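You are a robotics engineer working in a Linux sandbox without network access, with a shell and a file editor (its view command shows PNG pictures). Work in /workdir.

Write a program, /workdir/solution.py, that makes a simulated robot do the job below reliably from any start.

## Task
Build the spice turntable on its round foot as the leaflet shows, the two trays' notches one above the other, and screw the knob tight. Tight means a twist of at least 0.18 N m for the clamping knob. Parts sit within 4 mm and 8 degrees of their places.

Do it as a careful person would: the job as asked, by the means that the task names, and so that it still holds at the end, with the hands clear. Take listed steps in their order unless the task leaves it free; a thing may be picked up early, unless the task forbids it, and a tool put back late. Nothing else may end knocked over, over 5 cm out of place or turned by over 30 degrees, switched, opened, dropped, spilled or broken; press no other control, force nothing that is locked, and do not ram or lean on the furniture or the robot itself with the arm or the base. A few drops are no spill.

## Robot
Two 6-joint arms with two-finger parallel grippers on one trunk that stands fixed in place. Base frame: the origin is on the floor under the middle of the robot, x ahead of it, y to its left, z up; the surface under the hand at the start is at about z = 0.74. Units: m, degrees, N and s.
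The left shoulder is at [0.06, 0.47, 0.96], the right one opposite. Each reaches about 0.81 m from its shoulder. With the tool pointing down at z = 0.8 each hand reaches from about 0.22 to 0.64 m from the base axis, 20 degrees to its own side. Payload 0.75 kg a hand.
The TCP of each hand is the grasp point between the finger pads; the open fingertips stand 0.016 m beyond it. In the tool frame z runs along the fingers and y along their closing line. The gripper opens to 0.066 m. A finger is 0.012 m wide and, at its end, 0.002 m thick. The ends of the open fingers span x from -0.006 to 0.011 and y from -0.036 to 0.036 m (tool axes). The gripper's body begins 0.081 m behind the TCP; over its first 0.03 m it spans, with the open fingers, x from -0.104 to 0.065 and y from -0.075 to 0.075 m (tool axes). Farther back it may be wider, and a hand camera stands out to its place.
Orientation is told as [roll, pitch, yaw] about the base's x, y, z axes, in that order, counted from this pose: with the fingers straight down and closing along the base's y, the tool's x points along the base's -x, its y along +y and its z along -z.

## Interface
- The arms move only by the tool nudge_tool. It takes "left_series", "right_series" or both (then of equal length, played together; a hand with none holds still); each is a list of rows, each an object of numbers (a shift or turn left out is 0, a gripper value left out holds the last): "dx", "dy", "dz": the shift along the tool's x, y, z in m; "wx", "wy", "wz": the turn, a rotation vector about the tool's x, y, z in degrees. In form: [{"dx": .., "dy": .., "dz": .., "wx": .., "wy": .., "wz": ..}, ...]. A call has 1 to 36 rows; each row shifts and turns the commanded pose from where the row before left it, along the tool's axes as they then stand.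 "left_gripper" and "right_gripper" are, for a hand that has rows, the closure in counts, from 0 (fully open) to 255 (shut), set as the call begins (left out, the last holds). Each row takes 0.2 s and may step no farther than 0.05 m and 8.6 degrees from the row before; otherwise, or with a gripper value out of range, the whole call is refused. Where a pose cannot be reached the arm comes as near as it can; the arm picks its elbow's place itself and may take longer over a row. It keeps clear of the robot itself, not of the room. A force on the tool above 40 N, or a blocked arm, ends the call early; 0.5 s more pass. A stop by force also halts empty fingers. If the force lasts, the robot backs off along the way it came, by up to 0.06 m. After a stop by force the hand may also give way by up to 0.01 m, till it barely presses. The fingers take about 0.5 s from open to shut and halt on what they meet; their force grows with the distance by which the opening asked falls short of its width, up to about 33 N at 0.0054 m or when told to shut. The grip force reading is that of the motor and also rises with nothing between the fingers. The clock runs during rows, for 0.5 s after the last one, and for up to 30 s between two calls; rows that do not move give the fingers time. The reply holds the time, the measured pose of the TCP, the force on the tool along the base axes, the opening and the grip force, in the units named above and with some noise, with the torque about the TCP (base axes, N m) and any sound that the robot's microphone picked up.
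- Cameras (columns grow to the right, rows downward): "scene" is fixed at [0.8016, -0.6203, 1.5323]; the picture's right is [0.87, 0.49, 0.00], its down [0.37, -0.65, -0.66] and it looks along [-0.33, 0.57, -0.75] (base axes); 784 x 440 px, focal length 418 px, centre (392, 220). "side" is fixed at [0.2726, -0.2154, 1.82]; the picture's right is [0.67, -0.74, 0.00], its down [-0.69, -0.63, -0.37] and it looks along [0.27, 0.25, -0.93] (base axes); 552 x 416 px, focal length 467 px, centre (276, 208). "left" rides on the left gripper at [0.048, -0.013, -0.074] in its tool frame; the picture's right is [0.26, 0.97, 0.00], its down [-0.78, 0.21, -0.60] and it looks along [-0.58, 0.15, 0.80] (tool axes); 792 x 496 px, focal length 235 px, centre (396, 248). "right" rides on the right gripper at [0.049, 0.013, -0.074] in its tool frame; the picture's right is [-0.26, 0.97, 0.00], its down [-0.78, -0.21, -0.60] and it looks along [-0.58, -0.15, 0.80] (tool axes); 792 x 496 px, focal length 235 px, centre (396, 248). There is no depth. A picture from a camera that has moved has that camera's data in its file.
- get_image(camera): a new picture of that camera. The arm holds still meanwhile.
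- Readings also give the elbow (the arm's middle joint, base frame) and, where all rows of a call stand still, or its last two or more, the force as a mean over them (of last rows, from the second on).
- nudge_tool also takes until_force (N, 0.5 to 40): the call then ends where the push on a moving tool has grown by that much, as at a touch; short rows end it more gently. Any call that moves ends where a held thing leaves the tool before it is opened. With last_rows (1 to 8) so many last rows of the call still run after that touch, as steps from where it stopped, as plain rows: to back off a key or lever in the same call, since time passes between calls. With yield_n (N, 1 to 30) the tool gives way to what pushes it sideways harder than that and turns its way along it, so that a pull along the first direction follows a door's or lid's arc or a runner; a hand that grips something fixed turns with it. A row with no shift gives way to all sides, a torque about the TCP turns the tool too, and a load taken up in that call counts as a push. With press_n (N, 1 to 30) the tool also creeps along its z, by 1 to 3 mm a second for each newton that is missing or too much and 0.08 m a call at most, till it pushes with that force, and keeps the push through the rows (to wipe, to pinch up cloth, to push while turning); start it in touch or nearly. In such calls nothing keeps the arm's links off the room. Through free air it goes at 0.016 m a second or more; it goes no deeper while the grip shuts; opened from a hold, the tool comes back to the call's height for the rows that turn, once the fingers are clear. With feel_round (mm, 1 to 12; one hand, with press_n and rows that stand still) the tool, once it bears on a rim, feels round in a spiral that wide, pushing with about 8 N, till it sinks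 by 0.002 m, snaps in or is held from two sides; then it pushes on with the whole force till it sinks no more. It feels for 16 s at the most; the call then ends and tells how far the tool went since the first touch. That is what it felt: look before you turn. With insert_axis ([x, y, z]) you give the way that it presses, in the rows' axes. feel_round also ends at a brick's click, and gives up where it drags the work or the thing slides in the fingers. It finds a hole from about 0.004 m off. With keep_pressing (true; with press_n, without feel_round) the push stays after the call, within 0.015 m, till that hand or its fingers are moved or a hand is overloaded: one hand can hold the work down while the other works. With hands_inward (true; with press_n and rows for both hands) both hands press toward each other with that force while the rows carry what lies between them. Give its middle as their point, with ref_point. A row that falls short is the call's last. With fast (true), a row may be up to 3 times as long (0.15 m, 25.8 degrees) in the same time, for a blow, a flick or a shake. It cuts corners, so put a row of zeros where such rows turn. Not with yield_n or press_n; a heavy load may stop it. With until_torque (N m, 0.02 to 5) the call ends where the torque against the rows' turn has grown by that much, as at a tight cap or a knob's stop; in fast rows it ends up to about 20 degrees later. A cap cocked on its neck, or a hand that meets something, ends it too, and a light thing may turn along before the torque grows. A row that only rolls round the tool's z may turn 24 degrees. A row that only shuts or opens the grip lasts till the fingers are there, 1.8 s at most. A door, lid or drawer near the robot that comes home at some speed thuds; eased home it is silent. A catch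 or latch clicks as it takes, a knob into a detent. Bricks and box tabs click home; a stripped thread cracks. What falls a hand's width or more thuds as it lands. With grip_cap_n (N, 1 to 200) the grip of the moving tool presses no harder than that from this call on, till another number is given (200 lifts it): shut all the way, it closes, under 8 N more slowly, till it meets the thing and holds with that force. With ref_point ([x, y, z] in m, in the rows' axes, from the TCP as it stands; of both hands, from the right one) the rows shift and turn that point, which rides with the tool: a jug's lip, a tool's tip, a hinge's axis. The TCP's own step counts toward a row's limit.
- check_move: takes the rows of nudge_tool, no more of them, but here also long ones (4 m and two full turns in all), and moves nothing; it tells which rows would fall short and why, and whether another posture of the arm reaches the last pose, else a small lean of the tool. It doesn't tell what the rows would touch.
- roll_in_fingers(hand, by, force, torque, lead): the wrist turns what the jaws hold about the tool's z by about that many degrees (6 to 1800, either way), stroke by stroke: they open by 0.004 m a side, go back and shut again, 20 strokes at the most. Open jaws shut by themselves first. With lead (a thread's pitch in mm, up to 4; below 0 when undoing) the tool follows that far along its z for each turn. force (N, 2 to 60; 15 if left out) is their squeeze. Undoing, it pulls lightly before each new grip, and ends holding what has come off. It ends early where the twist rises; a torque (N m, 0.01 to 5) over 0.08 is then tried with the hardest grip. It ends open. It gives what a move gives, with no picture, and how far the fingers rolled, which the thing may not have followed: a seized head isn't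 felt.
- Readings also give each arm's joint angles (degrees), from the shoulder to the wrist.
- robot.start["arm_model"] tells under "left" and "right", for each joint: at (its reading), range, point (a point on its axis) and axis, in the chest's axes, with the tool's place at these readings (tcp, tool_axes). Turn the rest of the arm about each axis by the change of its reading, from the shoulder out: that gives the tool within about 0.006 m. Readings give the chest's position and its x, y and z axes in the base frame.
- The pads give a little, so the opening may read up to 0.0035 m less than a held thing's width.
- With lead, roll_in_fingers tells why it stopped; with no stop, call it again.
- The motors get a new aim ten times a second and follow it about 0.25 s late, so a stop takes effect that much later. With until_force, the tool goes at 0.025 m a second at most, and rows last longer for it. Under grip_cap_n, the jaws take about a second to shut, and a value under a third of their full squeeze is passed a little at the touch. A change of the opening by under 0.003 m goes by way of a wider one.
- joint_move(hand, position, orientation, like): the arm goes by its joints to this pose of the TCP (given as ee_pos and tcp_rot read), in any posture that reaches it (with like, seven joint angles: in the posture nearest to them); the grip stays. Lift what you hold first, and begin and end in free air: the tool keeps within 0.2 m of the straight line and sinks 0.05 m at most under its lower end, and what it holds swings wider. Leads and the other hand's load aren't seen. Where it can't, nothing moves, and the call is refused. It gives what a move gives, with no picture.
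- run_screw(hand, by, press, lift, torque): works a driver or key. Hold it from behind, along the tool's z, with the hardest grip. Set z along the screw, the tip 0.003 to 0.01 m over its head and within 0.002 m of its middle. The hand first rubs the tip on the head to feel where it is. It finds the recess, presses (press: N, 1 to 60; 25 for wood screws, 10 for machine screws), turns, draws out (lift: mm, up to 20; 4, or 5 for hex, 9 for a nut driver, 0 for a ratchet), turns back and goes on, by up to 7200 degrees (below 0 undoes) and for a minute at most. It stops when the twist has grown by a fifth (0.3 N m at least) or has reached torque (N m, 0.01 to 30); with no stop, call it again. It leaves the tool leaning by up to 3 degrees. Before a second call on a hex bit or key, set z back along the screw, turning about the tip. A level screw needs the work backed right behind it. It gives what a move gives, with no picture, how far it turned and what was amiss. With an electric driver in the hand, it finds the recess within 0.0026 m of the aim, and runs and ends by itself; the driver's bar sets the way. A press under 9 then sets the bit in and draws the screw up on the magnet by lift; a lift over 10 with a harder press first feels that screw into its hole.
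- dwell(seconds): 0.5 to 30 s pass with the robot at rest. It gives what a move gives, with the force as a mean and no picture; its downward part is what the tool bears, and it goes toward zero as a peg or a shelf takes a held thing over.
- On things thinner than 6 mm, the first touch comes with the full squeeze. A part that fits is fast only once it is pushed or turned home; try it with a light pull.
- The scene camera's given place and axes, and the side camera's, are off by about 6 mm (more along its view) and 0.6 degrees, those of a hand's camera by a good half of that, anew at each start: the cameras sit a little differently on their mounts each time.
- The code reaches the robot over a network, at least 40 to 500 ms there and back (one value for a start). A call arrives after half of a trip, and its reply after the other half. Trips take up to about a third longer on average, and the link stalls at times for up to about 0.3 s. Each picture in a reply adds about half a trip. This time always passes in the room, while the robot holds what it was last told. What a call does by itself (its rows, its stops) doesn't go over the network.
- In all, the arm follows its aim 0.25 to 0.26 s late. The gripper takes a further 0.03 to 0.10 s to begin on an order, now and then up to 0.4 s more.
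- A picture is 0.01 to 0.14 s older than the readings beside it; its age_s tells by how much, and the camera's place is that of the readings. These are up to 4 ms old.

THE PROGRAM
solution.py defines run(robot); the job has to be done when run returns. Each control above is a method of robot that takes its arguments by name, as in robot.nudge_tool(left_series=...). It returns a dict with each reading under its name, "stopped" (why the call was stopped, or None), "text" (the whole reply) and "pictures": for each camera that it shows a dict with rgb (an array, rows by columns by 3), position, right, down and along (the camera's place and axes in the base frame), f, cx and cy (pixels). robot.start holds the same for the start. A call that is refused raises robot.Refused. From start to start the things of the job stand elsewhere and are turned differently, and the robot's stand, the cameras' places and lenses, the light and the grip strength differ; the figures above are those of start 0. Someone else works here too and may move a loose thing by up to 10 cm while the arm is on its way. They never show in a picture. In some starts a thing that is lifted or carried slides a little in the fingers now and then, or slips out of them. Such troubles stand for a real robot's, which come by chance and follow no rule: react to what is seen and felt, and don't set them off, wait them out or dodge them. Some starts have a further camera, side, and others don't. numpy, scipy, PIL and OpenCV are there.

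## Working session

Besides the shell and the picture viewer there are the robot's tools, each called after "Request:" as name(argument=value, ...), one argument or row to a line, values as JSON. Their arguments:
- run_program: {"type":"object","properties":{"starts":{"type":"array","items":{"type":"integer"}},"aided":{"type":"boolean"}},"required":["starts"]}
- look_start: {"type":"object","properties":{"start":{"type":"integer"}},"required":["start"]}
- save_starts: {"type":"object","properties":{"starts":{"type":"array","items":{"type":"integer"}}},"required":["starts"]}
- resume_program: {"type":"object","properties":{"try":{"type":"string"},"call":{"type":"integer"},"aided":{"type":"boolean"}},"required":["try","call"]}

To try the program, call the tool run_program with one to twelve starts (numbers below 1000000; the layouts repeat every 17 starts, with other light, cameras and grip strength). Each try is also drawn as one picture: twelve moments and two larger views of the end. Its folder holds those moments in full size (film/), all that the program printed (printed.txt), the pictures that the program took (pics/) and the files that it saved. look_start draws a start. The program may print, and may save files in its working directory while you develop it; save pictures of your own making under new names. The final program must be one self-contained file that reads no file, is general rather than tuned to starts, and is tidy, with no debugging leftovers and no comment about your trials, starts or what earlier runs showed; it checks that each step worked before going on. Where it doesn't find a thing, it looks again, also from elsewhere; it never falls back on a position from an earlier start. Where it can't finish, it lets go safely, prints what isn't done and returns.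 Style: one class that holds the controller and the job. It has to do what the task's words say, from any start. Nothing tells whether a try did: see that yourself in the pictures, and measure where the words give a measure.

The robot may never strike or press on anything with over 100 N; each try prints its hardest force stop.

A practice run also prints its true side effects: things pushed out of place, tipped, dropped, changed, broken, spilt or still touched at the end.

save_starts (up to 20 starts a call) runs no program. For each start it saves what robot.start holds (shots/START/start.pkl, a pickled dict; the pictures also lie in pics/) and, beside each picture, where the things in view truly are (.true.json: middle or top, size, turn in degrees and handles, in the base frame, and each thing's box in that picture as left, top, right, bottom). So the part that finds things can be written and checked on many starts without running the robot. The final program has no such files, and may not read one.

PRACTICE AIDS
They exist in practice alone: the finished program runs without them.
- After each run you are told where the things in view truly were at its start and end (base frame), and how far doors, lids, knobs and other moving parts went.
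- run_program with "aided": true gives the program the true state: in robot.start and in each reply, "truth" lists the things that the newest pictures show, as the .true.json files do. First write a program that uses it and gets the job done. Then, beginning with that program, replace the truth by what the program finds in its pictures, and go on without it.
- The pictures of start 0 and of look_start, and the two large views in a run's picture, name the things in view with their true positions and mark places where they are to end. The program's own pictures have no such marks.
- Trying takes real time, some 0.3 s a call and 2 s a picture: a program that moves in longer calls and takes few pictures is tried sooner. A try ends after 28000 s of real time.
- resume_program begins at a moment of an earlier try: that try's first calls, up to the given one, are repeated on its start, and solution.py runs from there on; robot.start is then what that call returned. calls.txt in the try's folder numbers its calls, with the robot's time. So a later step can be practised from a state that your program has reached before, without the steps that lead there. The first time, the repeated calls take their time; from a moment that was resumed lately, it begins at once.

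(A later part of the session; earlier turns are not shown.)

```bash
cd /workdir; W=190 ./g 034 "TROUBLE|CRASH|Error|!!|=== real|# hand|# aside|# spin"; W=230 ./g 034 "## study" | awk '{ if ($0 ~ /^---/) {print; n=0} else if (n++>0 && n<5) print}' | sed 's/MISSING/M/g'
```

```text
--- 034_start35
 !! 1 nudge_tool None ['head pan, tilt: [10.6, 55.6]']
 !! 2 nudge_tool None ['head pan, tilt: [10.6, 55.6]']
 !! 3 nudge_tool None ['head pan, tilt: [10.6, 55.6]']
 !! 5 nudge_tool None ['head pan, tilt: [10.6, 55.6]']
 !! 9 nudge_tool None ['head pan, tilt: [10.6, 55.6]']
 !! 11 nudge_tool None ['head pan, tilt: [10.6, 55.6]']
 !! 13 nudge_tool None ['head pan, tilt: [10.6, 55.6]']
 !! 15 nudge_tool None ['head pan, tilt: [10.6, 55.6]']
 !! 17 nudge_tool None ['head pan, tilt: [10.6, 55.6]']
 !! 19 nudge_tool None ['head pan, tilt: [10.6, 55.6]']
 !! 21 nudge_tool None ['head pan, tilt: [10.6, 55.6]']
 !! 23 nudge_tool None ['head pan, tilt: [10.6, 55.6]']
 !! 27 nudge_tool None ['head pan, tilt: [10.6, 55.6]']
 !! 29 nudge_tool None ['head pan, tilt: [10.6, 55.6]']
 !! 31 nudge_tool None ['head pan, tilt: [10.6, 55.6]']
 !! 33 nudge_tool None ['head pan, tilt: [10.6, 55.6]']
[36 86s] # aside bearing
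 !! 37 nudge_tool None ['head pan, tilt: [10.6, 55.6]']
 !! 38 nudge_tool None ['head pan, tilt: [10.6, 55.6]']
 !! 39 nudge_tool None ['head pan, tilt: [10.6, 55.6]']
 !! 41 nudge_tool None ['head pan, tilt: [10.6, 55.6]']
 !! 43 nudge_tool None ['head pan, tilt: [10.6, 55.6]']
 !! 44 nudge_tool None ['head pan, tilt: [10.6, 55.6]']
 !! 45 nudge_tool None ['head pan, tilt: [10.6, 55.6]']
 !! 47 nudge_tool None ['head pan, tilt: [10.6, 55.6]']
 !! 49 nudge_tool None ['head pan, tilt: [10.6, 55.6]']
 !! 50 nudge_tool None ['head pan, tilt: [10.6, 55.6]']
 !! 51 nudge_tool None ['head pan, tilt: [10.6, 55.6]']
 !! 52 nudge_tool None ['head pan, tilt: [10.6, 55.6]']
 !! 53 nudge_tool None ['head pan, tilt: [10.6, 55.6]']
 !! 54 nudge_tool None ['head pan, tilt: [10.6, 55.6]']
[55 144s] # aside collar
 !! 56 nudge_tool None ['head pan, tilt: [10.6, 55.6]']
 !! 57 nudge_tool None ['head pan, tilt: [10.6, 55.6]']
 !! 58 nudge_tool None ['head pan, tilt: [10.6, 55.6]']
 !! 60 nudge_tool None ['head pan, tilt: [10.6, 55.6]']
 !! 62 nudge_tool None ['head pan, tilt: [10.6, 55.6]']
 !! 63 nudge_tool None ['head pan, tilt: [10.6, 55.6]']
 !! 64 nudge_tool None ['head pan, tilt: [10.6, 55.6]']
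 !! 65 nudge_tool None ['head pan, tilt: [10.6, 55.6]']
 !! 66 nudge_tool None ['head pan, tilt: [10.6, 55.6]']
 !! 68 nudge_tool None ['head pan, tilt: [10.6, 55.6]']
 !! 70 nudge_tool None ['head pan, tilt: [10.6, 55.6]']
 !! 71 nudge_tool None ['head pan, tilt: [10.6, 55.6]']
 !! 72 nudge_tool None ['head pan, tilt: [10.6, 55.6]']
 !! 73 nudge_tool None ['head pan, tilt: [10.6, 55.6]']
 !! 74 nudge_tool None ['head pan, tilt: [10.6, 55.6]']
 !! 75 nudge_tool None ['head pan, tilt: [10.6, 55.6]']
 !! 77 nudge_tool None ['head pan, tilt: [10.6, 55.6]']
 !! 78 nudge_tool None ['head pan, tilt: [10.6, 55.6]']
 !! 79 nudge_tool None ['head pan, tilt: [10.6, 55.6]']
 !! 80 nudge_tool None ['head pan, tilt: [10.6, 55.6]']
 !! 82 nudge_tool None ['head pan, tilt: [10.6, 55.6]']
 !! 83 nudge_tool None ['head pan, tilt: [10.6, 55.6]']
 !! 84 nudge_tool None ['head pan, tilt: [10.6, 55.6]']
[85 197s] ### TROUBLE the foot is not where it was ['bring_foot', 'take_hold', 'close_on', 'close_on']
 !! 86 nudge_tool None ['head pan, tilt: [10.6, 55.6]']
 !! 87 nudge_tool None ['head pan, tilt: [10.6, 55.6]']
 !! 88 nudge_tool None ['head pan, tilt: [10.6, 55.6]']
 !! 89 nudge_tool None ['head pan, tilt: [10.6, 55.6]']
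 !! 90 nudge_tool None ['head pan, tilt: [10.6, 55.6]']
 !! 92 nudge_tool None ['head pan, tilt: [10.6, 55.6]']
[95 207s] # aside support
 !! 96 nudge_tool None ['head pan, tilt: [10.6, 55.6]']
 !! 97 nudge_tool None ['head pan, tilt: [10.6, 55.6]']
 !! 99 nudge_tool None ['head pan, tilt: [10.6, 55.6]']
 !! 100 nudge_tool None ['head pan, tilt: [10.6, 55.6]']
 !! 101 nudge_tool None ['head pan, tilt: [10.6, 55.6]']
 !! 103 nudge_tool None ['head pan, tilt: [10.6, 55.6]']
 !! 104 nudge_tool None ['head pan, tilt: [10.6, 55.6]']
 !! 105 nudge_tool None ['head pan, tilt: [10.6, 55.6]']
 !! 106 nudge_tool None ['head pan, tilt: [10.6, 55.6]']
 !! 108 nudge_tool None ['head pan, tilt: [10.6, 55.6]']
 !! 110 nudge_tool None ['head pan, tilt: [10.6, 55.6]']
 !! 111 nudge_tool None ['head pan, tilt: [10.6, 55.6]']
 !! 112 nudge_tool None ['head pan, tilt: [10.6, 55.6]']
 !! 113 nudge_tool None ['head pan, tilt: [10.6, 55.6]']
 !! 114 nudge_tool None ['head pan, tilt: [10.6, 55.6]']
 !! 116 nudge_tool None ['head pan, tilt: [10.6, 55.6]']
 !! 117 nudge_tool None ['head pan, tilt: [10.6, 55.6]']
 !! 119 nudge_tool None ['head pan, tilt: [10.6, 55.6]']
 !! 120 nudge_tool None ['head pan, tilt: [10.6, 55.6]']
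 !! 122 nudge_tool None ['head pan, tilt: [10.6, 55.6]']
 !! 123 nudge_tool None ['head pan, tilt: [10.6, 55.6]']
 !! 124 nudge_tool None ['head pan, tilt: [10.6, 55.6]']
 !! 125 nudge_tool None ['head pan, tilt: [10.6, 55.6]']
 !! 126 nudge_tool None ['head pan, tilt: [10.6, 55.6]']
 !! 127 nudge_tool None ['head pan, tilt: [10.6, 55.6]']
 !! 128 nudge_tool None ['head pan, tilt: [10.6, 55.6]']
 !! 129 nudge_tool None ['head pan, tilt: [10.6, 55.6]']
 !! 130 nudge_tool None ['head pan, tilt: [10.6, 55.6]']
 !! 131 nudge_tool None ['head pan, tilt: [10.6, 55.6]']
 !! 132 nudge_tool None ['head pan, tilt: [10.6, 55.6]']
 !! 133 nudge_tool None ['head pan, tilt: [10.6, 55.6]']
 !! 134 nudge_tool None ['head pan, tilt: [10.6, 55.6]']
 !! 135 nudge_tool None ['head pan, tilt: [10.6, 55.6]']
 !! 136 nudge_tool None ['head pan, tilt: [10.6, 55.6]']
 !! 137 nudge_tool None ['head pan, tilt: [10.6, 55.6]']
 !! 138 nudge_tool None ['head pan, tilt: [10.6, 55.6]']
 !! 139 nudge_tool None ['head pan, tilt: [10.6, 55.6]']
 !! 140 nudge_tool None ['head pan, tilt: [10.6, 55.6]']
 !! 141 nudge_tool None ['head pan, tilt: [10.6, 55.6]']
 !! 142 nudge_tool None ['head pan, tilt: [10.6, 55.6]']
 !! 143 nudge_tool None ['head pan, tilt: [10.6, 55.6]']
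 !! 144 nudge_tool None ['head pan, tilt: [10.6, 55.6]']
 !! 145 nudge_tool None ['head pan, tilt: [10.6, 55.6]']
 !! 147 nudge_tool None ['head pan, tilt: [10.6, 55.6]']
 !! 148 nudge_tool None ['head pan, tilt: [10.6, 55.6]']
 !! 150 nudge_tool None ['head pan, tilt: [10.6, 55.6]']
 !! 151 nudge_tool None ['head pan, tilt: [10.6, 55.6]']
 !! 152 nudge_tool None ['head pan, tilt: [10.6, 55.6]']
 !! 154 nudge_tool None ['head pan, tilt: [10.6, 55.6]']
 !! 155 nudge_tool None ['head pan, tilt: [10.6, 55.6]']
 !! 157 nudge_tool None ['head pan, tilt: [10.6, 55.6]']
 !! 158 nudge_tool None ['head pan, tilt: [10.6, 55.6]']
 !! 159 nudge_tool None ['head pan, tilt: [10.6, 55.6]']
 !! 160 nudge_tool None ['head pan, tilt: [10.6, 55.6]']
 !! 162 nudge_tool stopped in row 17 (left hand): the held thing left the tool; the commanded pose is now the measured one ['head pan, tilt: [10.6, 55.6]']
 !! 163 nudge_tool None ['head pan, tilt: [10.6, 55.6]']
 !! 164 nudge_tool None ['head pan, tilt: [10.6, 55.6]']
[166 310s] ### TROUBLE the bearing is not seen in its place ['install']
 !! 167 nudge_tool None ['head pan, tilt: [10.6, 55.6]']
 !! 168 nudge_tool None ['head pan, tilt: [10.6, 55.6]']
 !! 169 nudge_tool None ['head pan, tilt: [10.6, 55.6]']
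 !! 171 nudge_tool None ['head pan, tilt: [10.6, 55.6]']
 !! 175 nudge_tool None ['head pan, tilt: [10.6, 55.6]']
 !! 176 nudge_tool None ['head pan, tilt: [10.6, 55.6]']
 !! 177 nudge_tool None ['head pan, tilt: [10.6, 55.6]']
 !! 179 nudge_tool None ['head pan, tilt: [10.6, 55.6]']
 !! 180 nudge_tool None ['head pan, tilt: [10.6, 55.6]']
 !! 181 nudge_tool None ['head pan, tilt: [10.6, 55.6]']
 !! 183 nudge_tool None ['head pan, tilt: [10.6, 55.6]']
 !! 184 nudge_tool None ['head pan, tilt: [10.6, 55.6]']
 !! 185 nudge_tool None ['head pan, tilt: [10.6, 55.6]']
 !! 186 nudge_tool None ['head pan, tilt: [10.6, 55.6]']
 !! 187 nudge_tool None ['head pan, tilt: [10.6, 55.6]']
 !! 188 nudge_tool None ['head pan, tilt: [10.6, 55.6]']
 !! 190 nudge_tool None ['head pan, tilt: [10.6, 55.6]']
 !! 193 nudge_tool None ['head pan, tilt: [10.6, 55.6]']
 !! 194 nudge_tool None ['head pan, tilt: [10.6, 55.6]']
 !! 197 nudge_tool None ['head pan, tilt: [10.6, 55.6]']
 !! 198 nudge_tool None ['head pan, tilt: [10.6, 55.6]']
 !! 199 nudge_tool None ['head pan, tilt: [10.6, 55.6]']
 !! 200 nudge_tool None ['head pan, tilt: [10.6, 55.6]']
 !! 201 nudge_tool None ['head pan, tilt: [10.6, 55.6]']
 !! 202 nudge_tool None ['head pan, tilt: [10.6, 55.6]']
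[204 364s] ### TROUBLE the bearing has not gone in ['install', 'insert', 'check_depth']
 !! 205 nudge_tool None ['head pan, tilt: [10.6, 55.6]']
 !! 206 nudge_tool None ['head pan, tilt: [10.6, 55.6]']
 !! 207 nudge_tool None ['head pan, tilt: [10.6, 55.6]']
 !! 209 nudge_tool None ['head pan, tilt: [10.6, 55.6]']
 !! 212 nudge_tool None ['head pan, tilt: [10.6, 55.6]']
 !! 213 nudge_tool None ['head pan, tilt: [10.6, 55.6]']
 !! 216 nudge_tool None ['head pan, tilt: [10.6, 55.6]']
 !! 217 nudge_tool None ['head pan, tilt: [10.6, 55.6]']
 !! 218 nudge_tool None ['head pan, tilt: [10.6, 55.6]']
 !! 219 nudge_tool None ['head pan, tilt: [10.6, 55.6]']
 !! 222 nudge_tool None ['head pan, tilt: [10.6, 55.6]']
 !! 223 nudge_tool None ['head pan, tilt: [10.6, 55.6]']
 !! 226 nudge_tool None ['head pan, tilt: [10.6, 55.6]']
 !! 227 nudge_tool None ['head pan, tilt: [10.6, 55.6]']
 !! 228 nudge_tool None ['head pan, tilt: [10.6, 55.6]']
 !! 230 nudge_tool None ['head pan, tilt: [10.6, 55.6]']
 !! 232 nudge_tool None ['head pan, tilt: [10.6, 55.6]']
 !! 233 nudge_tool None ['head pan, tilt: [10.6, 55.6]']
 !! 234 nudge_tool None ['head pan, tilt: [10.6, 55.6]']
 !! 235 nudge_tool None ['head pan, tilt: [10.6, 55.6]']
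 !! 236 nudge_tool None ['head pan, tilt: [10.6, 55.6]']
 !! 237 nudge_tool None ['head pan, tilt: [10.6, 55.6]']
 !! 238 nudge_tool None ['head pan, tilt: [10.6, 55.6]']
 !! 239 nudge_tool None ['head pan, tilt: [10.6, 55.6]']
 !! 240 nudge_tool None ['head pan, tilt: [10.6, 55.6]']
 !! 241 nudge_tool None ['head pan, tilt: [10.6, 55.6]']
 !! 243 nudge_tool None ['head pan, tilt: [10.6, 55.6]']
 !! 246 nudge_tool None ['head pan, tilt: [10.6, 55.6]']
 !! 247 nudge_tool None ['head pan, tilt: [10.6, 55.6]']
 !! 250 nudge_tool None ['head pan, tilt: [10.6, 55.6]']
 !! 251 nudge_tool None ['head pan, tilt: [10.6, 55.6]']
 !! 252 nudge_tool None ['head pan, tilt: [10.6, 55.6]']
 !! 255 nudge_tool None ['head pan, tilt: [10.6, 55.6]']
 !! 256 nudge_tool None ['head pan, tilt: [10.6, 55.6]']
 !! 259 nudge_tool None ['head pan, tilt: [10.6, 55.6]']
 !! 260 nudge_tool None ['head pan, tilt: [10.6, 55.6]']
 !! 261 nudge_tool None ['head pan, tilt: [10.6, 55.6]']
 !! 262 nudge_tool None ['head pan, tilt: [10.6, 55.6]']
 !! 264 nudge_tool None ['head pan, tilt: [10.6, 55.6]']
 !! 265 nudge_tool None ['head pan, tilt: [10.6, 55.6]']
 !! 267 nudge_tool None ['head pan, tilt: [10.6, 55.6]']
 !! 268 nudge_tool None ['head pan, tilt: [10.6, 55.6]']
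 !! 269 nudge_tool None ['head pan, tilt: [10.6, 55.6]']
 !! 271 nudge_tool None ['head pan, tilt: [10.6, 55.6]']
 !! 274 nudge_tool None ['head pan, tilt: [10.6, 55.6]']
 !! 275 nudge_tool None ['head pan, tilt: [10.6, 55.6]']
 !! 276 nudge_tool None ['head pan, tilt: [10.6, 55.6]']
 !! 279 nudge_tool None ['head pan, tilt: [10.6, 55.6]']
 !! 280 nudge_tool None ['head pan, tilt: [10.6, 55.6]']
 !! 281 nudge_tool None ['head pan, tilt: [10.6, 55.6]']
 !! 282 nudge_tool None ['head pan, tilt: [10.6, 55.6]']
 !! 283 nudge_tool None ['head pan, tilt: [10.6, 55.6]']
 !! 284 nudge_tool None ['head pan, tilt: [10.6, 55.6]']
 !! 285 nudge_tool None ['head pan, tilt: [10.6, 55.6]']
 !! 286 nudge_tool None ['head pan, tilt: [10.6, 55.6]']
 !! 289 nudge_tool None ['head pan, tilt: [10.6, 55.6]']
 !! 290 nudge_tool None ['head pan, tilt: [10.6, 55.6]']
 !! 293 nudge_tool None ['head pan, tilt: [10.6, 55.6]']
 !! 294 nudge_tool None ['head pan, tilt: [10.6, 55.6]']
 !! 295 nudge_tool None ['head pan, tilt: [10.6, 55.6]']
 !! 297 nudge_tool None ['head pan, tilt: [10.6, 55.6]']
 !! 299 nudge_tool None ['head pan, tilt: [10.6, 55.6]']
 !! 300 nudge_tool None ['head pan, tilt: [10.6, 55.6]']
 !! 301 nudge_tool None ['head pan, tilt: [10.6, 55.6]']
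 !! 302 nudge_tool None ['head pan, tilt: [10.6, 55.6]']
 !! 304 nudge_tool None ['head pan, tilt: [10.6, 55.6]']
 !! 307 nudge_tool None ['head pan, tilt: [10.6, 55.6]']
 !! 308 nudge_tool None ['head pan, tilt: [10.6, 55.6]']
 !! 311 nudge_tool None ['head pan, tilt: [10.6, 55.6]']
 !! 312 nudge_tool None ['head pan, tilt: [10.6, 55.6]']
 !! 313 nudge_tool None ['head pan, tilt: [10.6, 55.6]']
 !! 314 nudge_tool None ['head pan, tilt: [10.6, 55.6]']
 !! 317 nudge_tool None ['head pan, tilt: [10.6, 55.6]']
 !! 318 nudge_tool None ['head pan, tilt: [10.6, 55.6]']
 !! 321 nudge_tool None ['head pan, tilt: [10.6, 55.6]']
 !! 322 nudge_tool None ['head pan, tilt: [10.6, 55.6]']
 !! 323 nudge_tool None ['head pan, tilt: [10.6, 55.6]']
 !! 324 nudge_tool None ['head pan, tilt: [10.6, 55.6]']
 !! 326 nudge_tool None ['head pan, tilt: [10.6, 55.6]']
 !! 327 nudge_tool None ['head pan, tilt: [10.6, 55.6]']
 !! 328 nudge_tool None ['head pan, tilt: [10.6, 55.6]']
 !! 330 nudge_tool None ['head pan, tilt: [10.6, 55.6]']
 !! 331 nudge_tool None ['head pan, tilt: [10.6, 55.6]']
 !! 332 nudge_tool None ['head pan, tilt: [10.6, 55.6]']
 !! 333 nudge_tool None ['head pan, tilt: [10.6, 55.6]']
 !! 334 nudge_tool None ['head pan, tilt: [10.6, 55.6]']
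 !! 335 nudge_tool None ['head pan, tilt: [10.6, 55.6]']
 !! 336 nudge_tool None ['head pan, tilt: [10.6, 55.6]']
 !! 337 nudge_tool None ['head pan, tilt: [10.6, 55.6]']
 !! 339 nudge_tool None ['head pan, tilt: [10.6, 55.6]']
 !! 342 nudge_tool None ['head pan, tilt: [10.6, 55.6]']
 !! 343 nudge_tool None ['head pan, tilt: [10.6, 55.6]']
 !! 346 nudge_tool None ['head pan, tilt: [10.6, 55.6]']
 !! 347 nudge_tool None ['head pan, tilt: [10.6, 55.6]']
 !! 350 nudge_tool None ['head pan, tilt: [10.6, 55.6]']
 !! 353 nudge_tool None ['head pan, tilt: [10.6, 55.6]']
 !! 354 nudge_tool None ['head pan, tilt: [10.6, 55.6]']
 !! 355 nudge_tool None ['head pan, tilt: [10.6, 55.6]']
 !! 356 nudge_tool None ['head pan, tilt: [10.6, 55.6]']
 !! 357 nudge_tool None ['head pan, tilt: [10.6, 55.6]']
 !! 358 nudge_tool None ['head pan, tilt: [10.6, 55.6]']
 !! 361 nudge_tool None ['head pan, tilt: [10.6, 55.6]']
 !! 362 nudge_tool None ['head pan, tilt: [10.6, 55.6]']
 !! 365 nudge_tool None ['head pan, tilt: [10.6, 55.6]']
 !! 366 nudge_tool None ['head pan, tilt: [10.6, 55.6]']
 !! 367 nudge_tool None ['head pan, tilt: [10.6, 55.6]']
 !! 368 nudge_tool None ['head pan, tilt: [10.6, 55.6]']
 !! 370 nudge_tool None ['head pan, tilt: [10.6, 55.6]']
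 !! 371 nudge_tool None ['head pan, tilt: [10.6, 55.6]']
 !! 373 nudge_tool None ['head pan, tilt: [10.6, 55.6]']
 !! 374 nudge_tool None ['head pan, tilt: [10.6, 55.6]']
 !! 375 nudge_tool None ['head pan, tilt: [10.6, 55.6]']
 !! 376 nudge_tool None ['head pan, tilt: [10.6, 55.6]']
 !! 377 nudge_tool None ['head pan, tilt: [10.6, 55.6]']
 !! 379 nudge_tool None ['head pan, tilt: [10.6, 55.6]']
< truncated lines 265-383 >
...nudge_tool None ['head pan, tilt: [10.6, 55.6]']
 !! 561 nudge_tool None ['head pan, tilt: [10.6, 55.6]']
 !! 562 nudge_tool None ['head pan, tilt: [10.6, 55.6]']
 !! 565 nudge_tool None ['head pan, tilt: [10.6, 55.6]']
 !! 566 nudge_tool None ['head pan, tilt: [10.6, 55.6]']
[568 848s] # spin 40
 !! 569 nudge_tool None ['head pan, tilt: [10.6, 55.6]']
 !! 570 nudge_tool None ['head pan, tilt: [10.6, 55.6]']
 !! 571 nudge_tool None ['head pan, tilt: [10.6, 55.6]']
 !! 572 nudge_tool None ['head pan, tilt: [10.6, 55.6]']
 !! 575 nudge_tool None ['head pan, tilt: [10.6, 55.6]']
 !! 576 nudge_tool None ['head pan, tilt: [10.6, 55.6]']
 !! 579 nudge_tool None ['head pan, tilt: [10.6, 55.6]']
 !! 580 nudge_tool None ['head pan, tilt: [10.6, 55.6]']
 !! 581 nudge_tool None ['head pan, tilt: [10.6, 55.6]']
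 !! 582 nudge_tool None ['head pan, tilt: [10.6, 55.6]']
 !! 583 nudge_tool None ['head pan, tilt: [10.6, 55.6]']
 !! 584 nudge_tool None ['head pan, tilt: [10.6, 55.6]']
 !! 585 nudge_tool None ['head pan, tilt: [10.6, 55.6]']
 !! 586 nudge_tool None ['head pan, tilt: [10.6, 55.6]']
 !! 589 nudge_tool None ['head pan, tilt: [10.6, 55.6]']
 !! 590 nudge_tool None ['head pan, tilt: [10.6, 55.6]']
 !! 591 nudge_tool None ['head pan, tilt: [10.6, 55.6]']
 !! 592 nudge_tool None ['head pan, tilt: [10.6, 55.6]']
[593 885s] ### TROUBLE the divider is not where it was ['install', 'pick', 'take_hold', 'close_on', 'close_on']
 !! 594 nudge_tool None ['head pan, tilt: [10.6, 55.6]']
 !! 595 nudge_tool None ['head pan, tilt: [10.6, 55.6]']
 !! 596 nudge_tool None ['head pan, tilt: [10.6, 55.6]']
 !! 598 nudge_tool None ['head pan, tilt: [10.6, 55.6]']
 !! 602 nudge_tool None ['head pan, tilt: [10.6, 55.6]']
 !! 604 nudge_tool None ['head pan, tilt: [10.6, 55.6]']
 !! 606 nudge_tool None ['head pan, tilt: [10.6, 55.6]']
 !! 608 nudge_tool None ['head pan, tilt: [10.6, 55.6]']
 !! 610 nudge_tool None ['head pan, tilt: [10.6, 55.6]']
 !! 612 nudge_tool None ['head pan, tilt: [10.6, 55.6]']
 !! 614 nudge_tool None ['head pan, tilt: [10.6, 55.6]']
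 !! 616 nudge_tool None ['head pan, tilt: [10.6, 55.6]']
 !! 620 nudge_tool None ['head pan, tilt: [10.6, 55.6]']
 !! 622 nudge_tool None ['head pan, tilt: [10.6, 55.6]']
 !! 624 nudge_tool None ['head pan, tilt: [10.6, 55.6]']
 !! 626 nudge_tool None ['head pan, tilt: [10.6, 55.6]']
 !! 628 nudge_tool None ['head pan, tilt: [10.6, 55.6]']
 !! 630 nudge_tool None ['head pan, tilt: [10.6, 55.6]']
 !! 632 nudge_tool None ['head pan, tilt: [10.6, 55.6]']
 !! 634 nudge_tool None ['head pan, tilt: [10.6, 55.6]']
 !! 638 nudge_tool None ['head pan, tilt: [10.6, 55.6]']
 !! 640 nudge_tool None ['head pan, tilt: [10.6, 55.6]']
 !! 642 nudge_tool None ['head pan, tilt: [10.6, 55.6]']
 !! 644 nudge_tool None ['head pan, tilt: [10.6, 55.6]']
 !! 646 nudge_tool None ['head pan, tilt: [10.6, 55.6]']
 !! 648 nudge_tool None ['head pan, tilt: [10.6, 55.6]']
 !! 650 nudge_tool None ['head pan, tilt: [10.6, 55.6]']
 !! 652 nudge_tool None ['head pan, tilt: [10.6, 55.6]']
 !! 656 nudge_tool None ['head pan, tilt: [10.6, 55.6]']
 !! 658 nudge_tool None ['head pan, tilt: [10.6, 55.6]']
 !! 660 nudge_tool None ['head pan, tilt: [10.6, 55.6]']
 !! 662 nudge_tool None ['head pan, tilt: [10.6, 55.6]']
 !! 664 nudge_tool None ['head pan, tilt: [10.6, 55.6]']
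 !! 666 nudge_tool None ['head pan, tilt: [10.6, 55.6]']
 !! 668 nudge_tool None ['head pan, tilt: [10.6, 55.6]']
 !! 670 nudge_tool None ['head pan, tilt: [10.6, 55.6]']
[673 1100s] # aside divider
[673 1100s] # hand over divider
[673 1100s] ### TROUBLE there is no way to take the fourth divider ['install', 'prepare']
### CRASH
 raise RuntimeError(f"there is no way to take the {step.name}")
RuntimeError: there is no way to take the fourth divider
 if s.most_troubles<0: raise SystemError('too many troubles')
SystemError: too many troubles
=== real 1480 cpu 305
--- 034_start36
[40 114s] # aside collar
[83 230s] ### TROUBLE the foot has slipped out ['bring_foot', 'drag', 'glide', 'drive', 'drive', 'play']
 !! 84 nudge_tool stopped in row 1 (right hand): the held thing left the tool; the commanded pose is now the measured one []
[84 232s] ### TROUBLE the left arm was stopped: stopped in row 1 (right hand): the held thing left the tool; the commanded pose is now the measured one ['recover', 'relax', 'drive', 'drive',
[97 261s] ### TROUBLE the foot is not where it was ['bring_foot', 'take_hold', 'close_on', 'close_on']
 !! 123 nudge_tool stopped in row 6 (right hand): the held thing left the tool; the commanded pose is now the measured one []
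[123 318s] ### TROUBLE the right arm was stopped: stopped in row 6 (right hand): the held thing left the tool; the commanded pose is now the measured one ['bring_foot', 'drag', 'glide', 'dri
 !! 154 nudge_tool stopped in row 4 (right hand): the held thing left the tool; the commanded pose is now the measured one []
[154 378s] ### TROUBLE the right arm was stopped: stopped in row 4 (right hand): the held thing left the tool; the commanded pose is now the measured one ['bring_foot', 'drag', 'glide', 'dri
[187 435s] # aside bearing
[242 533s] # aside pole
[252 557s] ### TROUBLE the left hand has met something ['install', 'prepare', 'put_aside', 'put_aside', 'pick', 'take_hold', 'close_on', 'close_on', 'settle']
### CRASH
 raise RuntimeError(f"the {arm.name} hand has met something")
RuntimeError: the left hand has met something
 if s.most_troubles<0: raise SystemError('too many troubles')
SystemError: too many troubles
=== real 626 cpu 125
--- 034_start41
[26 42s] # aside knob
 !! 421 nudge_tool stopped in row 9 (left hand): the held thing left the tool; the commanded pose is now the measured one []
[421 627s] ### TROUBLE the left arm was stopped: stopped in row 9 (left hand): the held thing left the tool; the commanded pose is now the measured one ['install', 'insert', 'slot_in', 'brin
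[434 648s] ### TROUBLE the divider is not where it was ['install', 'pick', 'take_hold', 'close_on', 'close_on']
[520 756s] # spin 120
=== real 1538 cpu 179
--- 034_start43
[36 92s] # aside bearing
[339 604s] ### TROUBLE the support has not gone in ['install', 'insert', 'thread', 'check_depth']
[360 630s] # spin 40
=== real 1769 cpu 214
--- 034_start46
[26 44s] # aside bearing
 !! 74 nudge_tool stopped in row 5 (left hand): the held thing left the tool; the commanded pose is now the measured one []
[74 152s] ### TROUBLE the left arm was stopped: stopped in row 5 (left hand): the held thing left the tool; the commanded pose is now the measured one ['bring_foot', 'drag', 'glide', 'drive'
 !! 79 nudge_tool None ['left hand out of reach, approached as far as the arm can: row 1 (row 1: the arm is stretched; short by 0.008 m and 0.0 degrees)']
[79 160s] ### TROUBLE the left arm was stopped: out of reach ['bring_foot', 'loose', 'search', 'gather', 'travel', 'drive', 'drive', 'play']
 !! 80 nudge_tool None ['left hand out of reach, approached as far as the arm can: row 1 (row 1: the arm is stretched; short by 0.029 m and 0.0 degrees)']
[80 161s] ### TROUBLE the left arm was stopped: out of reach ['recover', 'relax', 'drive', 'drive', 'play']
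 !! 81 nudge_tool None ['left hand out of reach, approached as far as the arm can: row 1 (row 1: the arm is stretched; short by 0.029 m and 0.0 degrees)']
[81 162s] ### TROUBLE the left arm was stopped: out of reach ['recover', 'relax', 'drive', 'drive', 'play']
 !! 82 nudge_tool None ['left hand out of reach, approached as far as the arm can: row 1 (row 1: the arm is stretched; short by 0.028 m and 0.0 degrees)']
[82 163s] ### TROUBLE the left arm was stopped: out of reach ['recover', 'relax', 'drive', 'drive', 'play']
 !! 83 nudge_tool None ['left hand out of reach, approached as far as the arm can: row 1 (row 1: the arm is stretched; short by 0.029 m and 0.0 degrees)']
[83 164s] ### TROUBLE the left arm was stopped: out of reach ['recover', 'relax', 'drive', 'drive', 'play']
### CRASH
 raise RuntimeError(f"the {arm.name} arm was stopped: {reply['stopped'] or 'out of reach'}")
RuntimeError: the left arm was stopped: out of reach
 if s.most_troubles<0: raise SystemError('too many troubles')
SystemError: too many troubles
=== real 243 cpu 42
--- 034_start50
[26 46s] # aside knob
 !! 113 nudge_tool None ['the right forearm leant on something, up to 17 N']
 !! 114 nudge_tool None ['the right forearm leant on something, up to 16 N']
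 !! 116 nudge_tool None ['the right forearm leant on something, up to 19 N']
 !! 117 nudge_tool None ['the right forearm leant on something, up to 11 N']
[117 218s] ### TROUBLE the right hand has met something ['install', 'pick', 'take_hold', 'close_on', 'close_on', 'settle']
 !! 118 nudge_tool None ['the right forearm leant on something, up to 13 N']
 !! 119 nudge_tool None ['the right forearm leant on something, up to 13 N']
 !! 120 nudge_tool None ['the right forearm leant on something, up to 6 N']
 !! 121 nudge_tool None ['the right forearm leant on something, up to 19 N']
 !! 122 nudge_tool None ['the right forearm leant on something, up to 18 N']
 !! 123 nudge_tool None ['the right forearm leant on something, up to 28 N']
 !! 125 nudge_tool None ['the right forearm leant on something, up to 28 N']
 !! 126 nudge_tool None ['the right forearm leant on something, up to 26 N']
 !! 127 nudge_tool None ['the right forearm leant on something, up to 28 N']
 !! 129 nudge_tool None ['the right forearm leant on something, up to 28 N']
 !! 130 nudge_tool stopped in row 2 (right hand): the arm was blocked (forearm on something outside); the commanded pose is now the measured one ['the right forearm leant on something, up to
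[130 233s] ### TROUBLE the right arm was stopped: stopped in row 2 (right hand): the arm was blocked (forearm on something outside); the commanded pose is now the measured one ['install', 'p
 !! 131 nudge_tool None ['hardest press of base, trunk or arm so far: 47 N']
 !! 132 nudge_tool None ['the right forearm leant on something, up to 33 N', 'hardest press of base, trunk or arm so far: 47 N']
 !! 133 nudge_tool None ['the right forearm leant on something, up to 34 N', 'hardest press of base, trunk or arm so far: 47 N']
 !! 134 nudge_tool stopped in row 3 (right hand): the arm was blocked (forearm on something outside); the commanded pose is now the measured one ['the right forearm leant on something, up to
[134 238s] ### TROUBLE the right arm was stopped: stopped in row 3 (right hand): the arm was blocked (forearm on something outside); the commanded pose is now the measured one ['recover', 'b
 !! 135 nudge_tool None ['the right forearm leant on something, up to 22 N', 'hardest press of base, trunk or arm so far: 47 N']
 !! 136 nudge_tool None ['the right forearm leant on something, up to 29 N', 'hardest press of base, trunk or arm so far: 47 N']
 !! 137 nudge_tool None ['the right forearm leant on something, up to 33 N', 'hardest press of base, trunk or arm so far: 47 N']
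 !! 138 nudge_tool stopped in row 3 (right hand): the arm was blocked (forearm on something outside); the commanded pose is now the measured one ['the right forearm leant on something, up to
[138 243s] ### TROUBLE the right arm was stopped: stopped in row 3 (right hand): the arm was blocked (forearm on something outside); the commanded pose is now the measured one ['recover', 'b
 !! 139 nudge_tool None ['the right forearm leant on something, up to 22 N', 'hardest press of base, trunk or arm so far: 47 N']
 !! 140 nudge_tool None ['the right forearm leant on something, up to 35 N', 'hardest press of base, trunk or arm so far: 47 N']
 !! 141 nudge_tool None ['the right forearm leant on something, up to 37 N', 'hardest press of base, trunk or arm so far: 47 N']
 !! 142 nudge_tool stopped in row 2 (right hand): the arm was blocked (forearm on something outside); the commanded pose is now the measured one ['the right forearm leant on something, up to
[142 247s] ### TROUBLE the right arm was stopped: stopped in row 2 (right hand): the arm was blocked (forearm on something outside); the commanded pose is now the measured one ['recover', 'b
 !! 143 nudge_tool None ['the right forearm leant on something, up to 15 N', 'hardest press of base, trunk or arm so far: 47 N']
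 !! 144 nudge_tool None ['the right forearm leant on something, up to 35 N', 'hardest press of base, trunk or arm so far: 47 N']
 !! 145 nudge_tool None ['the right forearm leant on something, up to 36 N', 'hardest press of base, trunk or arm so far: 47 N']
 !! 146 nudge_tool stopped in row 3 (right hand): the arm was blocked (forearm on something outside); the commanded pose is now the measured one ['the right forearm leant on something, up to
[146 252s] ### TROUBLE the right arm was stopped: stopped in row 3 (right hand): the arm was blocked (forearm on something outside); the commanded pose is now the measured one ['recover', 'b
### CRASH
 raise RuntimeError(f"the {arm.name} arm was stopped: {reply['stopped'] or 'out of reach'}")
RuntimeError: the right arm was stopped: stopped in row 3 (right hand): the arm was blocked (forearm on something outside); the commanded pose is now the measured one
 if s.most_troubles<0: raise SystemError('too many troubles')
SystemError: too many troubles
=== real 340 cpu 57
--- 034_start35
[26 41s] ## study 111111111111 righ:e3 left:e5 leaf: tray:e5 tray:e4 foot:e4 divi:e3 divi:e3 divi:e4 divi:e4 pole:e3 supp:e3 supp:e4 tube:e3 bear:e3 coll:e3 knob:M
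[36 86s] ## study 111111111111111111 righ:e3 left: leaf:e23 tray:e5 tray:e4 foot:e3 divi:e3 divi:e3 divi:e3 divi:e3 pole:e3 supp:e2 supp:e4 tube:e3 bear:e2 coll:e3 knob:e3t40T37
[95 207s] ## study 1111 foot:e4
--- 034_start36
[26 55s] ## study 111111111111 righ:e4 left:e4 leaf: tray:e4 tray:e5 foot:e4 divi:e4 divi:e4 divi:e4 divi:e4 pole:M supp:e3 supp:e4 tube:e4 bear:M coll:e3 knob:e3
[40 114s] ## study 11111111111111111111 righ:e4 left:e5 leaf: tray:e4 tray:e4 foot:e4 divi:e4 divi:e4 divi:e4 divi:e5 pole:e4 supp:e3 supp:e4 tube:e4 bear:e4t17T16 coll:e3 knob:e3
[92 242s] ## study 1111 foot:e4
--- 034_start41
[26 42s] ## study 111111111111 righ:e2 left:e3 leaf: tray:e2t7T6 tray:e2 foot:e1 divi:e2 divi:e2 divi:e2 divi:e2 pole:e2 supp:e1 supp:e2 tube:e2 bear:e2 coll:e1 knob:e1
[429 635s] ## study 1111 divi:e341T6
[442 656s] ## study 1111 divi:e3
--- 034_start43
[26 46s] ## study 111111111111 righ:e2 left:e2 leaf: tray:e2 tray:e1 foot:e2 divi:e1 divi:e1 divi:e2 divi:e2 pole:e1 supp:e2 supp:M tube:e2 bear:e1 coll:e2 knob:e1
[36 92s] ## study 111111111111111111 righ:e2 left:e3 leaf: tray:e1 tray:e2 foot:e1 divi:e1 divi:e1 divi:e2 divi:e2 pole:e1 supp:e2 supp:e1t63T63 tube:e2 bear:e1 coll:e1 knob:e1
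--- 034_start46
[26 44s] ## study 111111111111 righ:e6 left:e6 leaf: tray:e6 tray:e6 foot:e6 divi:e5 divi:e5 divi:e7 divi:e7 pole:e5 supp:e6 supp:e5 tube:e7 bear:e6 coll:e5 knob:e6t10T17
--- 034_start50
[26 46s] ## study 111111111011 righ:e3 left:e4 leaf: tray:e2 tray:e4 foot:e3 divi:e3T2 divi:e3 divi:e4 divi:e5 pole:e3t94T94 supp:e4 supp:e3 tube:e3 bear:e5t21T15 coll:e3 knob:e4
```

```bash
cd /workdir && ls && wc -l src/*.py && cat build.sh g l m && cat dev/harness.py
```

```text
build.sh
dev
g
l
m
o
pics
runs
shots
solution.py
src
start0
tools_truth.py
v
   165 src/10_geometry.py
   227 src/20_shapes.py
   117 src/30_image.py
   129 src/32_search.py
    89 src/35_tables.py
   230 src/40_filter.py
    93 src/45_look.py
   203 src/47_find.py
   197 src/50_motion.py
   262 src/60_handling.py
   358 src/70_stack.py
    94 src/80_job.py
  2164 total
#!/bin/bash
cd /workdir; cat src/*.py > dev/core.py
#!/bin/bash
# ./g RUN [pattern] : main lines of all tries of a run
for d in /workdir/runs/${1}*; do echo "--- $(basename $d)"; grep -E "${2:-##|!!|Not done|=== real|Error}" $d/out.txt | sed 's/  */ /g; s/\[ /[/g; s/ \]/]/g; s/\. / /g; s/\.\]/]/g' | cut -c1-${W:-200}; done
#!/bin/bash
# ./l RUN from to : log lines of calls from..to
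d=$(ls -d /workdir/runs/*${1} | tail -1); awk -v a=$2 -v b=$3 '{n=substr($1,2)+0} /^ +!!/{n=$2} n>=a && n<=b' $d/out.txt | sed 's/  */ /g; s/\[ /[/g; s/ \]/]/g; s/\. / /g; s/\.\]/]/g; s/ [0-9]*s\]/]/' | cut -c1-${W:-170}
#!/usr/bin/env python3
# ./m run n1 n2 ... : montage of overlays -> v/m.jpg
import sys,glob,cv2,os; sys.path.insert(0,'/workdir/dev'); from mont import mont
d=sorted(glob.glob(f'/workdir/runs/{sys.argv[1]}*'))[-1]; W=int(os.environ.get('W',700))
mont([cv2.resize(cv2.imread(f'{d}/o{int(n):04d}.jpg'),(W,W*5//8),interpolation=cv2.INTER_AREA) for n in sys.argv[2:]],'/workdir/v/m.jpg',min(2,len(sys.argv)-2))
from kit import *
import traceback
U=doubt(1,1,1,1)
class Counter:
    def __init__(s,r): s.r=r; s.start=r.start; s.Refused=r.Refused; s.n=0; s.t=0; s.f=open('calls.pkl','wb'); s.truth=r.start.get('truth'); pickle.dump(r.start,open('start.pkl','wb'))
    def __getattr__(s,k):
        def f(**a):
            if os.path.exists('/workdir/STOP') or os.path.exists('STOP') or s.n>=s.most: raise SystemError('stopped')
            s.n+=1; r=getattr(s.r,k)(**a); s.t=r.get('t',s.t); s.truth=r.get('truth') or s.truth
            pickle.dump((s.n,k,a,{**r,'pictures':{c:{**p,'rgb':None} for c,p in (r.get('pictures') or {}).items()}}),s.f); s.f.flush()
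            if k!='get_image':
                ex=[l for l in r['text'].split('\n') if not l.startswith(('left_','right_','t:','chest','stop')) and 'joints allow' not in l]
                if ex or r['stopped']: print('   !!',s.n,k,r['stopped'],ex)
            return r
        return f
    most=2000
def err(T,kind,pose):
    ts=[t for t in T or [] if kind_of(t)==kind]
    if not ts: return ''
    c=carry(pose,shape_of(kind).middle); t=min(ts,key=lambda t:norm(c-t['centre']))
    return f"e{norm(c-t['centre'])*1e3:.0f}"+(f"t{t['tilt']}" if t['tilt'] else '')
class Dev(TurntableBuilder):
    loud=False; skip=0; until=None; most_troubles=12
    def say(s,*a): print(f'[{s.robot.n} {s.robot.t:.0f}s]',*a); sys.stdout.flush()
    watching=False
    def draw(s,v): cv2.imwrite(f'o{v.n:04d}.jpg',picture(s,v))
    def look(s,name):
        s.qs=[]; v=super().look(name); v.n=s.robot.n; s.say('look',name,len(s.qs),' '.join(f'{k[:4]}{int(q*100)}' for k,q in s.qs if q<.45)); s.qs=None
        s.pending=getattr(s,'pending',[])+[v]; return v
    def flush(s):
        for v in getattr(s,'pending',[]): s.aim_views([v]); s.draw(v)
        s.pending=[]
    def call(s,c,**a): s.flush(); return super().call(c,**a)
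    def follow(s,things,views,node,slacks):
        p0=s.pose(node); q=super().follow(things,views,node,slacks)
        if getattr(s,'qs',None) is not None: s.qs.append((things[0].kind,q))
        else: s.say('  fit','stack' if len(things)>1 else things[0].kind,int(q*100),[int(100*s.match(s.trace(things,[v]))) for v in views] if len(things)==1 else '',np.round(to_twist(s.errors[node.slot] if node not in s.things else inverse(p0)@s.pose(node))/U,1))
        return q
    def find_heading(s,p,views):
        y=yaw_of(s.pose(p)); super().find_heading(p,views); s.say('  heading',round(wrap(yaw_of(s.pose(p))-y)/DEG,1),int(100*s.match(s.trace(s.stack(),views))))
    def line_up(s,arm,anchor,place,within):
        super().line_up(arm,anchor,place,within); T=s.robot.truth
        if T:
            def off(th):
                c=carry(s.pose(th),th.shape.middle); ts=[t for t in T if kind_of(t)==th.kind]
                if not ts: return np.full(4,np.nan)
                t=min(ts,key=lambda t:norm(c-t['centre'])); return np.r_[(c-t['centre'])*1e3,wrap(yaw_of(s.pose(th))/DEG-t['yaw'],90)]
            s.say('# lined',arm.held.kind,'vision error',np.round(off(arm.held)-off(anchor),1))
    def drive(s,arm,path,free=True):
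        want=s.tool_at(arm,path[-1]); p0=s.pose(arm.hand); super().drive(arm,path,free); M=s.pose(arm.hand)
        s.say('move' if free else 'push',arm.name[0],len(path),'by',np.round((want-p0)[:3,3]*1e3,1),'err',np.round((M-want)[:3,3]*1e3,1),round(norm(to_twist(inverse(want)@M)[3:])/DEG,1),'F',arm.force,'w',round(arm.width*1e3,1))
    def close_on(s,p,spare=False):
        s.say('# take',p.thing.kind,p.arm.name,f'cost {getattr(p,"cost",-1):.1f} lean',round(float(np.arctan2(-p.grasp[2,0],abs(p.grasp[2,2]))/DEG)),'drop',getattr(p,'drop',''),s.pose(p.thing)[:3,3]); super().close_on(p,spare)
    def put_aside(s,t): s.say('# aside',t.kind); return super().put_aside(t)
    def spin(s,p,a): s.say('# spin',round(a/DEG)); super().spin(p,a)
    def study(s,w,views):
        r=super().study(w,views)
        s.say('## study',''.join(str(int(v.good)) for v in views),' '.join(f"{t.kind[:4]}:{err(s.robot.truth,t.kind,s.pose(t))+('T%d'%(tilt_of(s.pose(t))/DEG) if tilt_of(s.pose(t))>.04 else '') if t.known else 'MISSING'}" for t in w)); return r
    def note_offers(s,offers,fallen):
        for kind in dict.fromkeys(o.kind for o in offers):
            if kind in SMALL: s.say('offer',kind[:5],' | '.join(f"{'F'+str(round(tilt_of(o.pose)/DEG)) if fallen else ''} {o.spot[:2]} {err(s.robot.truth,kind,o.pose)} q{o.worth:.2f}" for o in offers if o.kind==kind))
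    def true(s,*kinds):
        if not s.robot.truth: return ''
        f=[t for t in s.robot.truth if kind_of(t)=='foot']; s.foot0=np.r_[f[0]['centre'][:2],0] if f else getattr(s,'foot0',0)
        return ' '.join(f"{kind_of(t)[:4]}{np.round((t['centre']-s.foot0)*1e3)}y{t['yaw']}t{t['tilt']}" for t in s.robot.truth if kind_of(t) in kinds and norm((t['centre']-s.foot0)[:2])<.1)
    def sits(s,step,anchor):
        r=super().sits(step,anchor)
        if r: s.say('## seat',step.name,s.true(step.kind))
        return r
    def hand_over(s,t): s.say('# hand over',t.kind); return super().hand_over(t)
    def note_stroke(s,a,idle,tw): s.say('# stroke',idle,np.array(tw[1:]),'w',round(a.width*1e3,1),s.true('knob','pole'))
    def note_lean(s,l): s.say('## lean',l*1e3,s.true('knob','pole'))
    def note_trouble(s,e):
        s.flush(); s.say('### TROUBLE',e,[f.name for f in traceback.extract_tb(e.__traceback__)][1:]); s.most_troubles-=1
        if s.most_troubles<0: raise SystemError('too many troubles')
    def persist(s,action):
        return True if s.skip else super().persist(action)
    def note_done(s,name):
        if s.skip: s.skip-=1; return
        s.flush(); s.ndone=getattr(s,'ndone',0)+1; s.say('=== done',name,'cpu',round(time.process_time()))
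        pickle.dump({k:v for k,v in s.__dict__.items() if k not in('robot','skip','most_troubles','until')},open(f'ck{s.robot.n}.pkl','wb'))
        if name==s.until: raise SystemError('until')
def main(robot,resume=None,cls=Dev,job=None,**more):
    out=sys.stdout; sys.stdout=open('out.txt','w'); t=time.time(); os.system('cp /workdir/dev/core.py core_used.txt')
    try:
        if resume:
            b=cls.__new__(cls); b.__dict__.update(pickle.load(open(resume,'rb'))); b.robot=Counter(robot); b.skip=b.ndone
        else: b=cls(Counter(robot))
        b.__dict__.update(more); job(b) if job else b.run()
    except Exception: print('### CRASH'); traceback.print_exc(file=sys.stdout,limit=-4)
    print('=== real',round(time.time()-t),'cpu',round(time.process_time())); sys.stdout.flush(); sys.stdout=out
```

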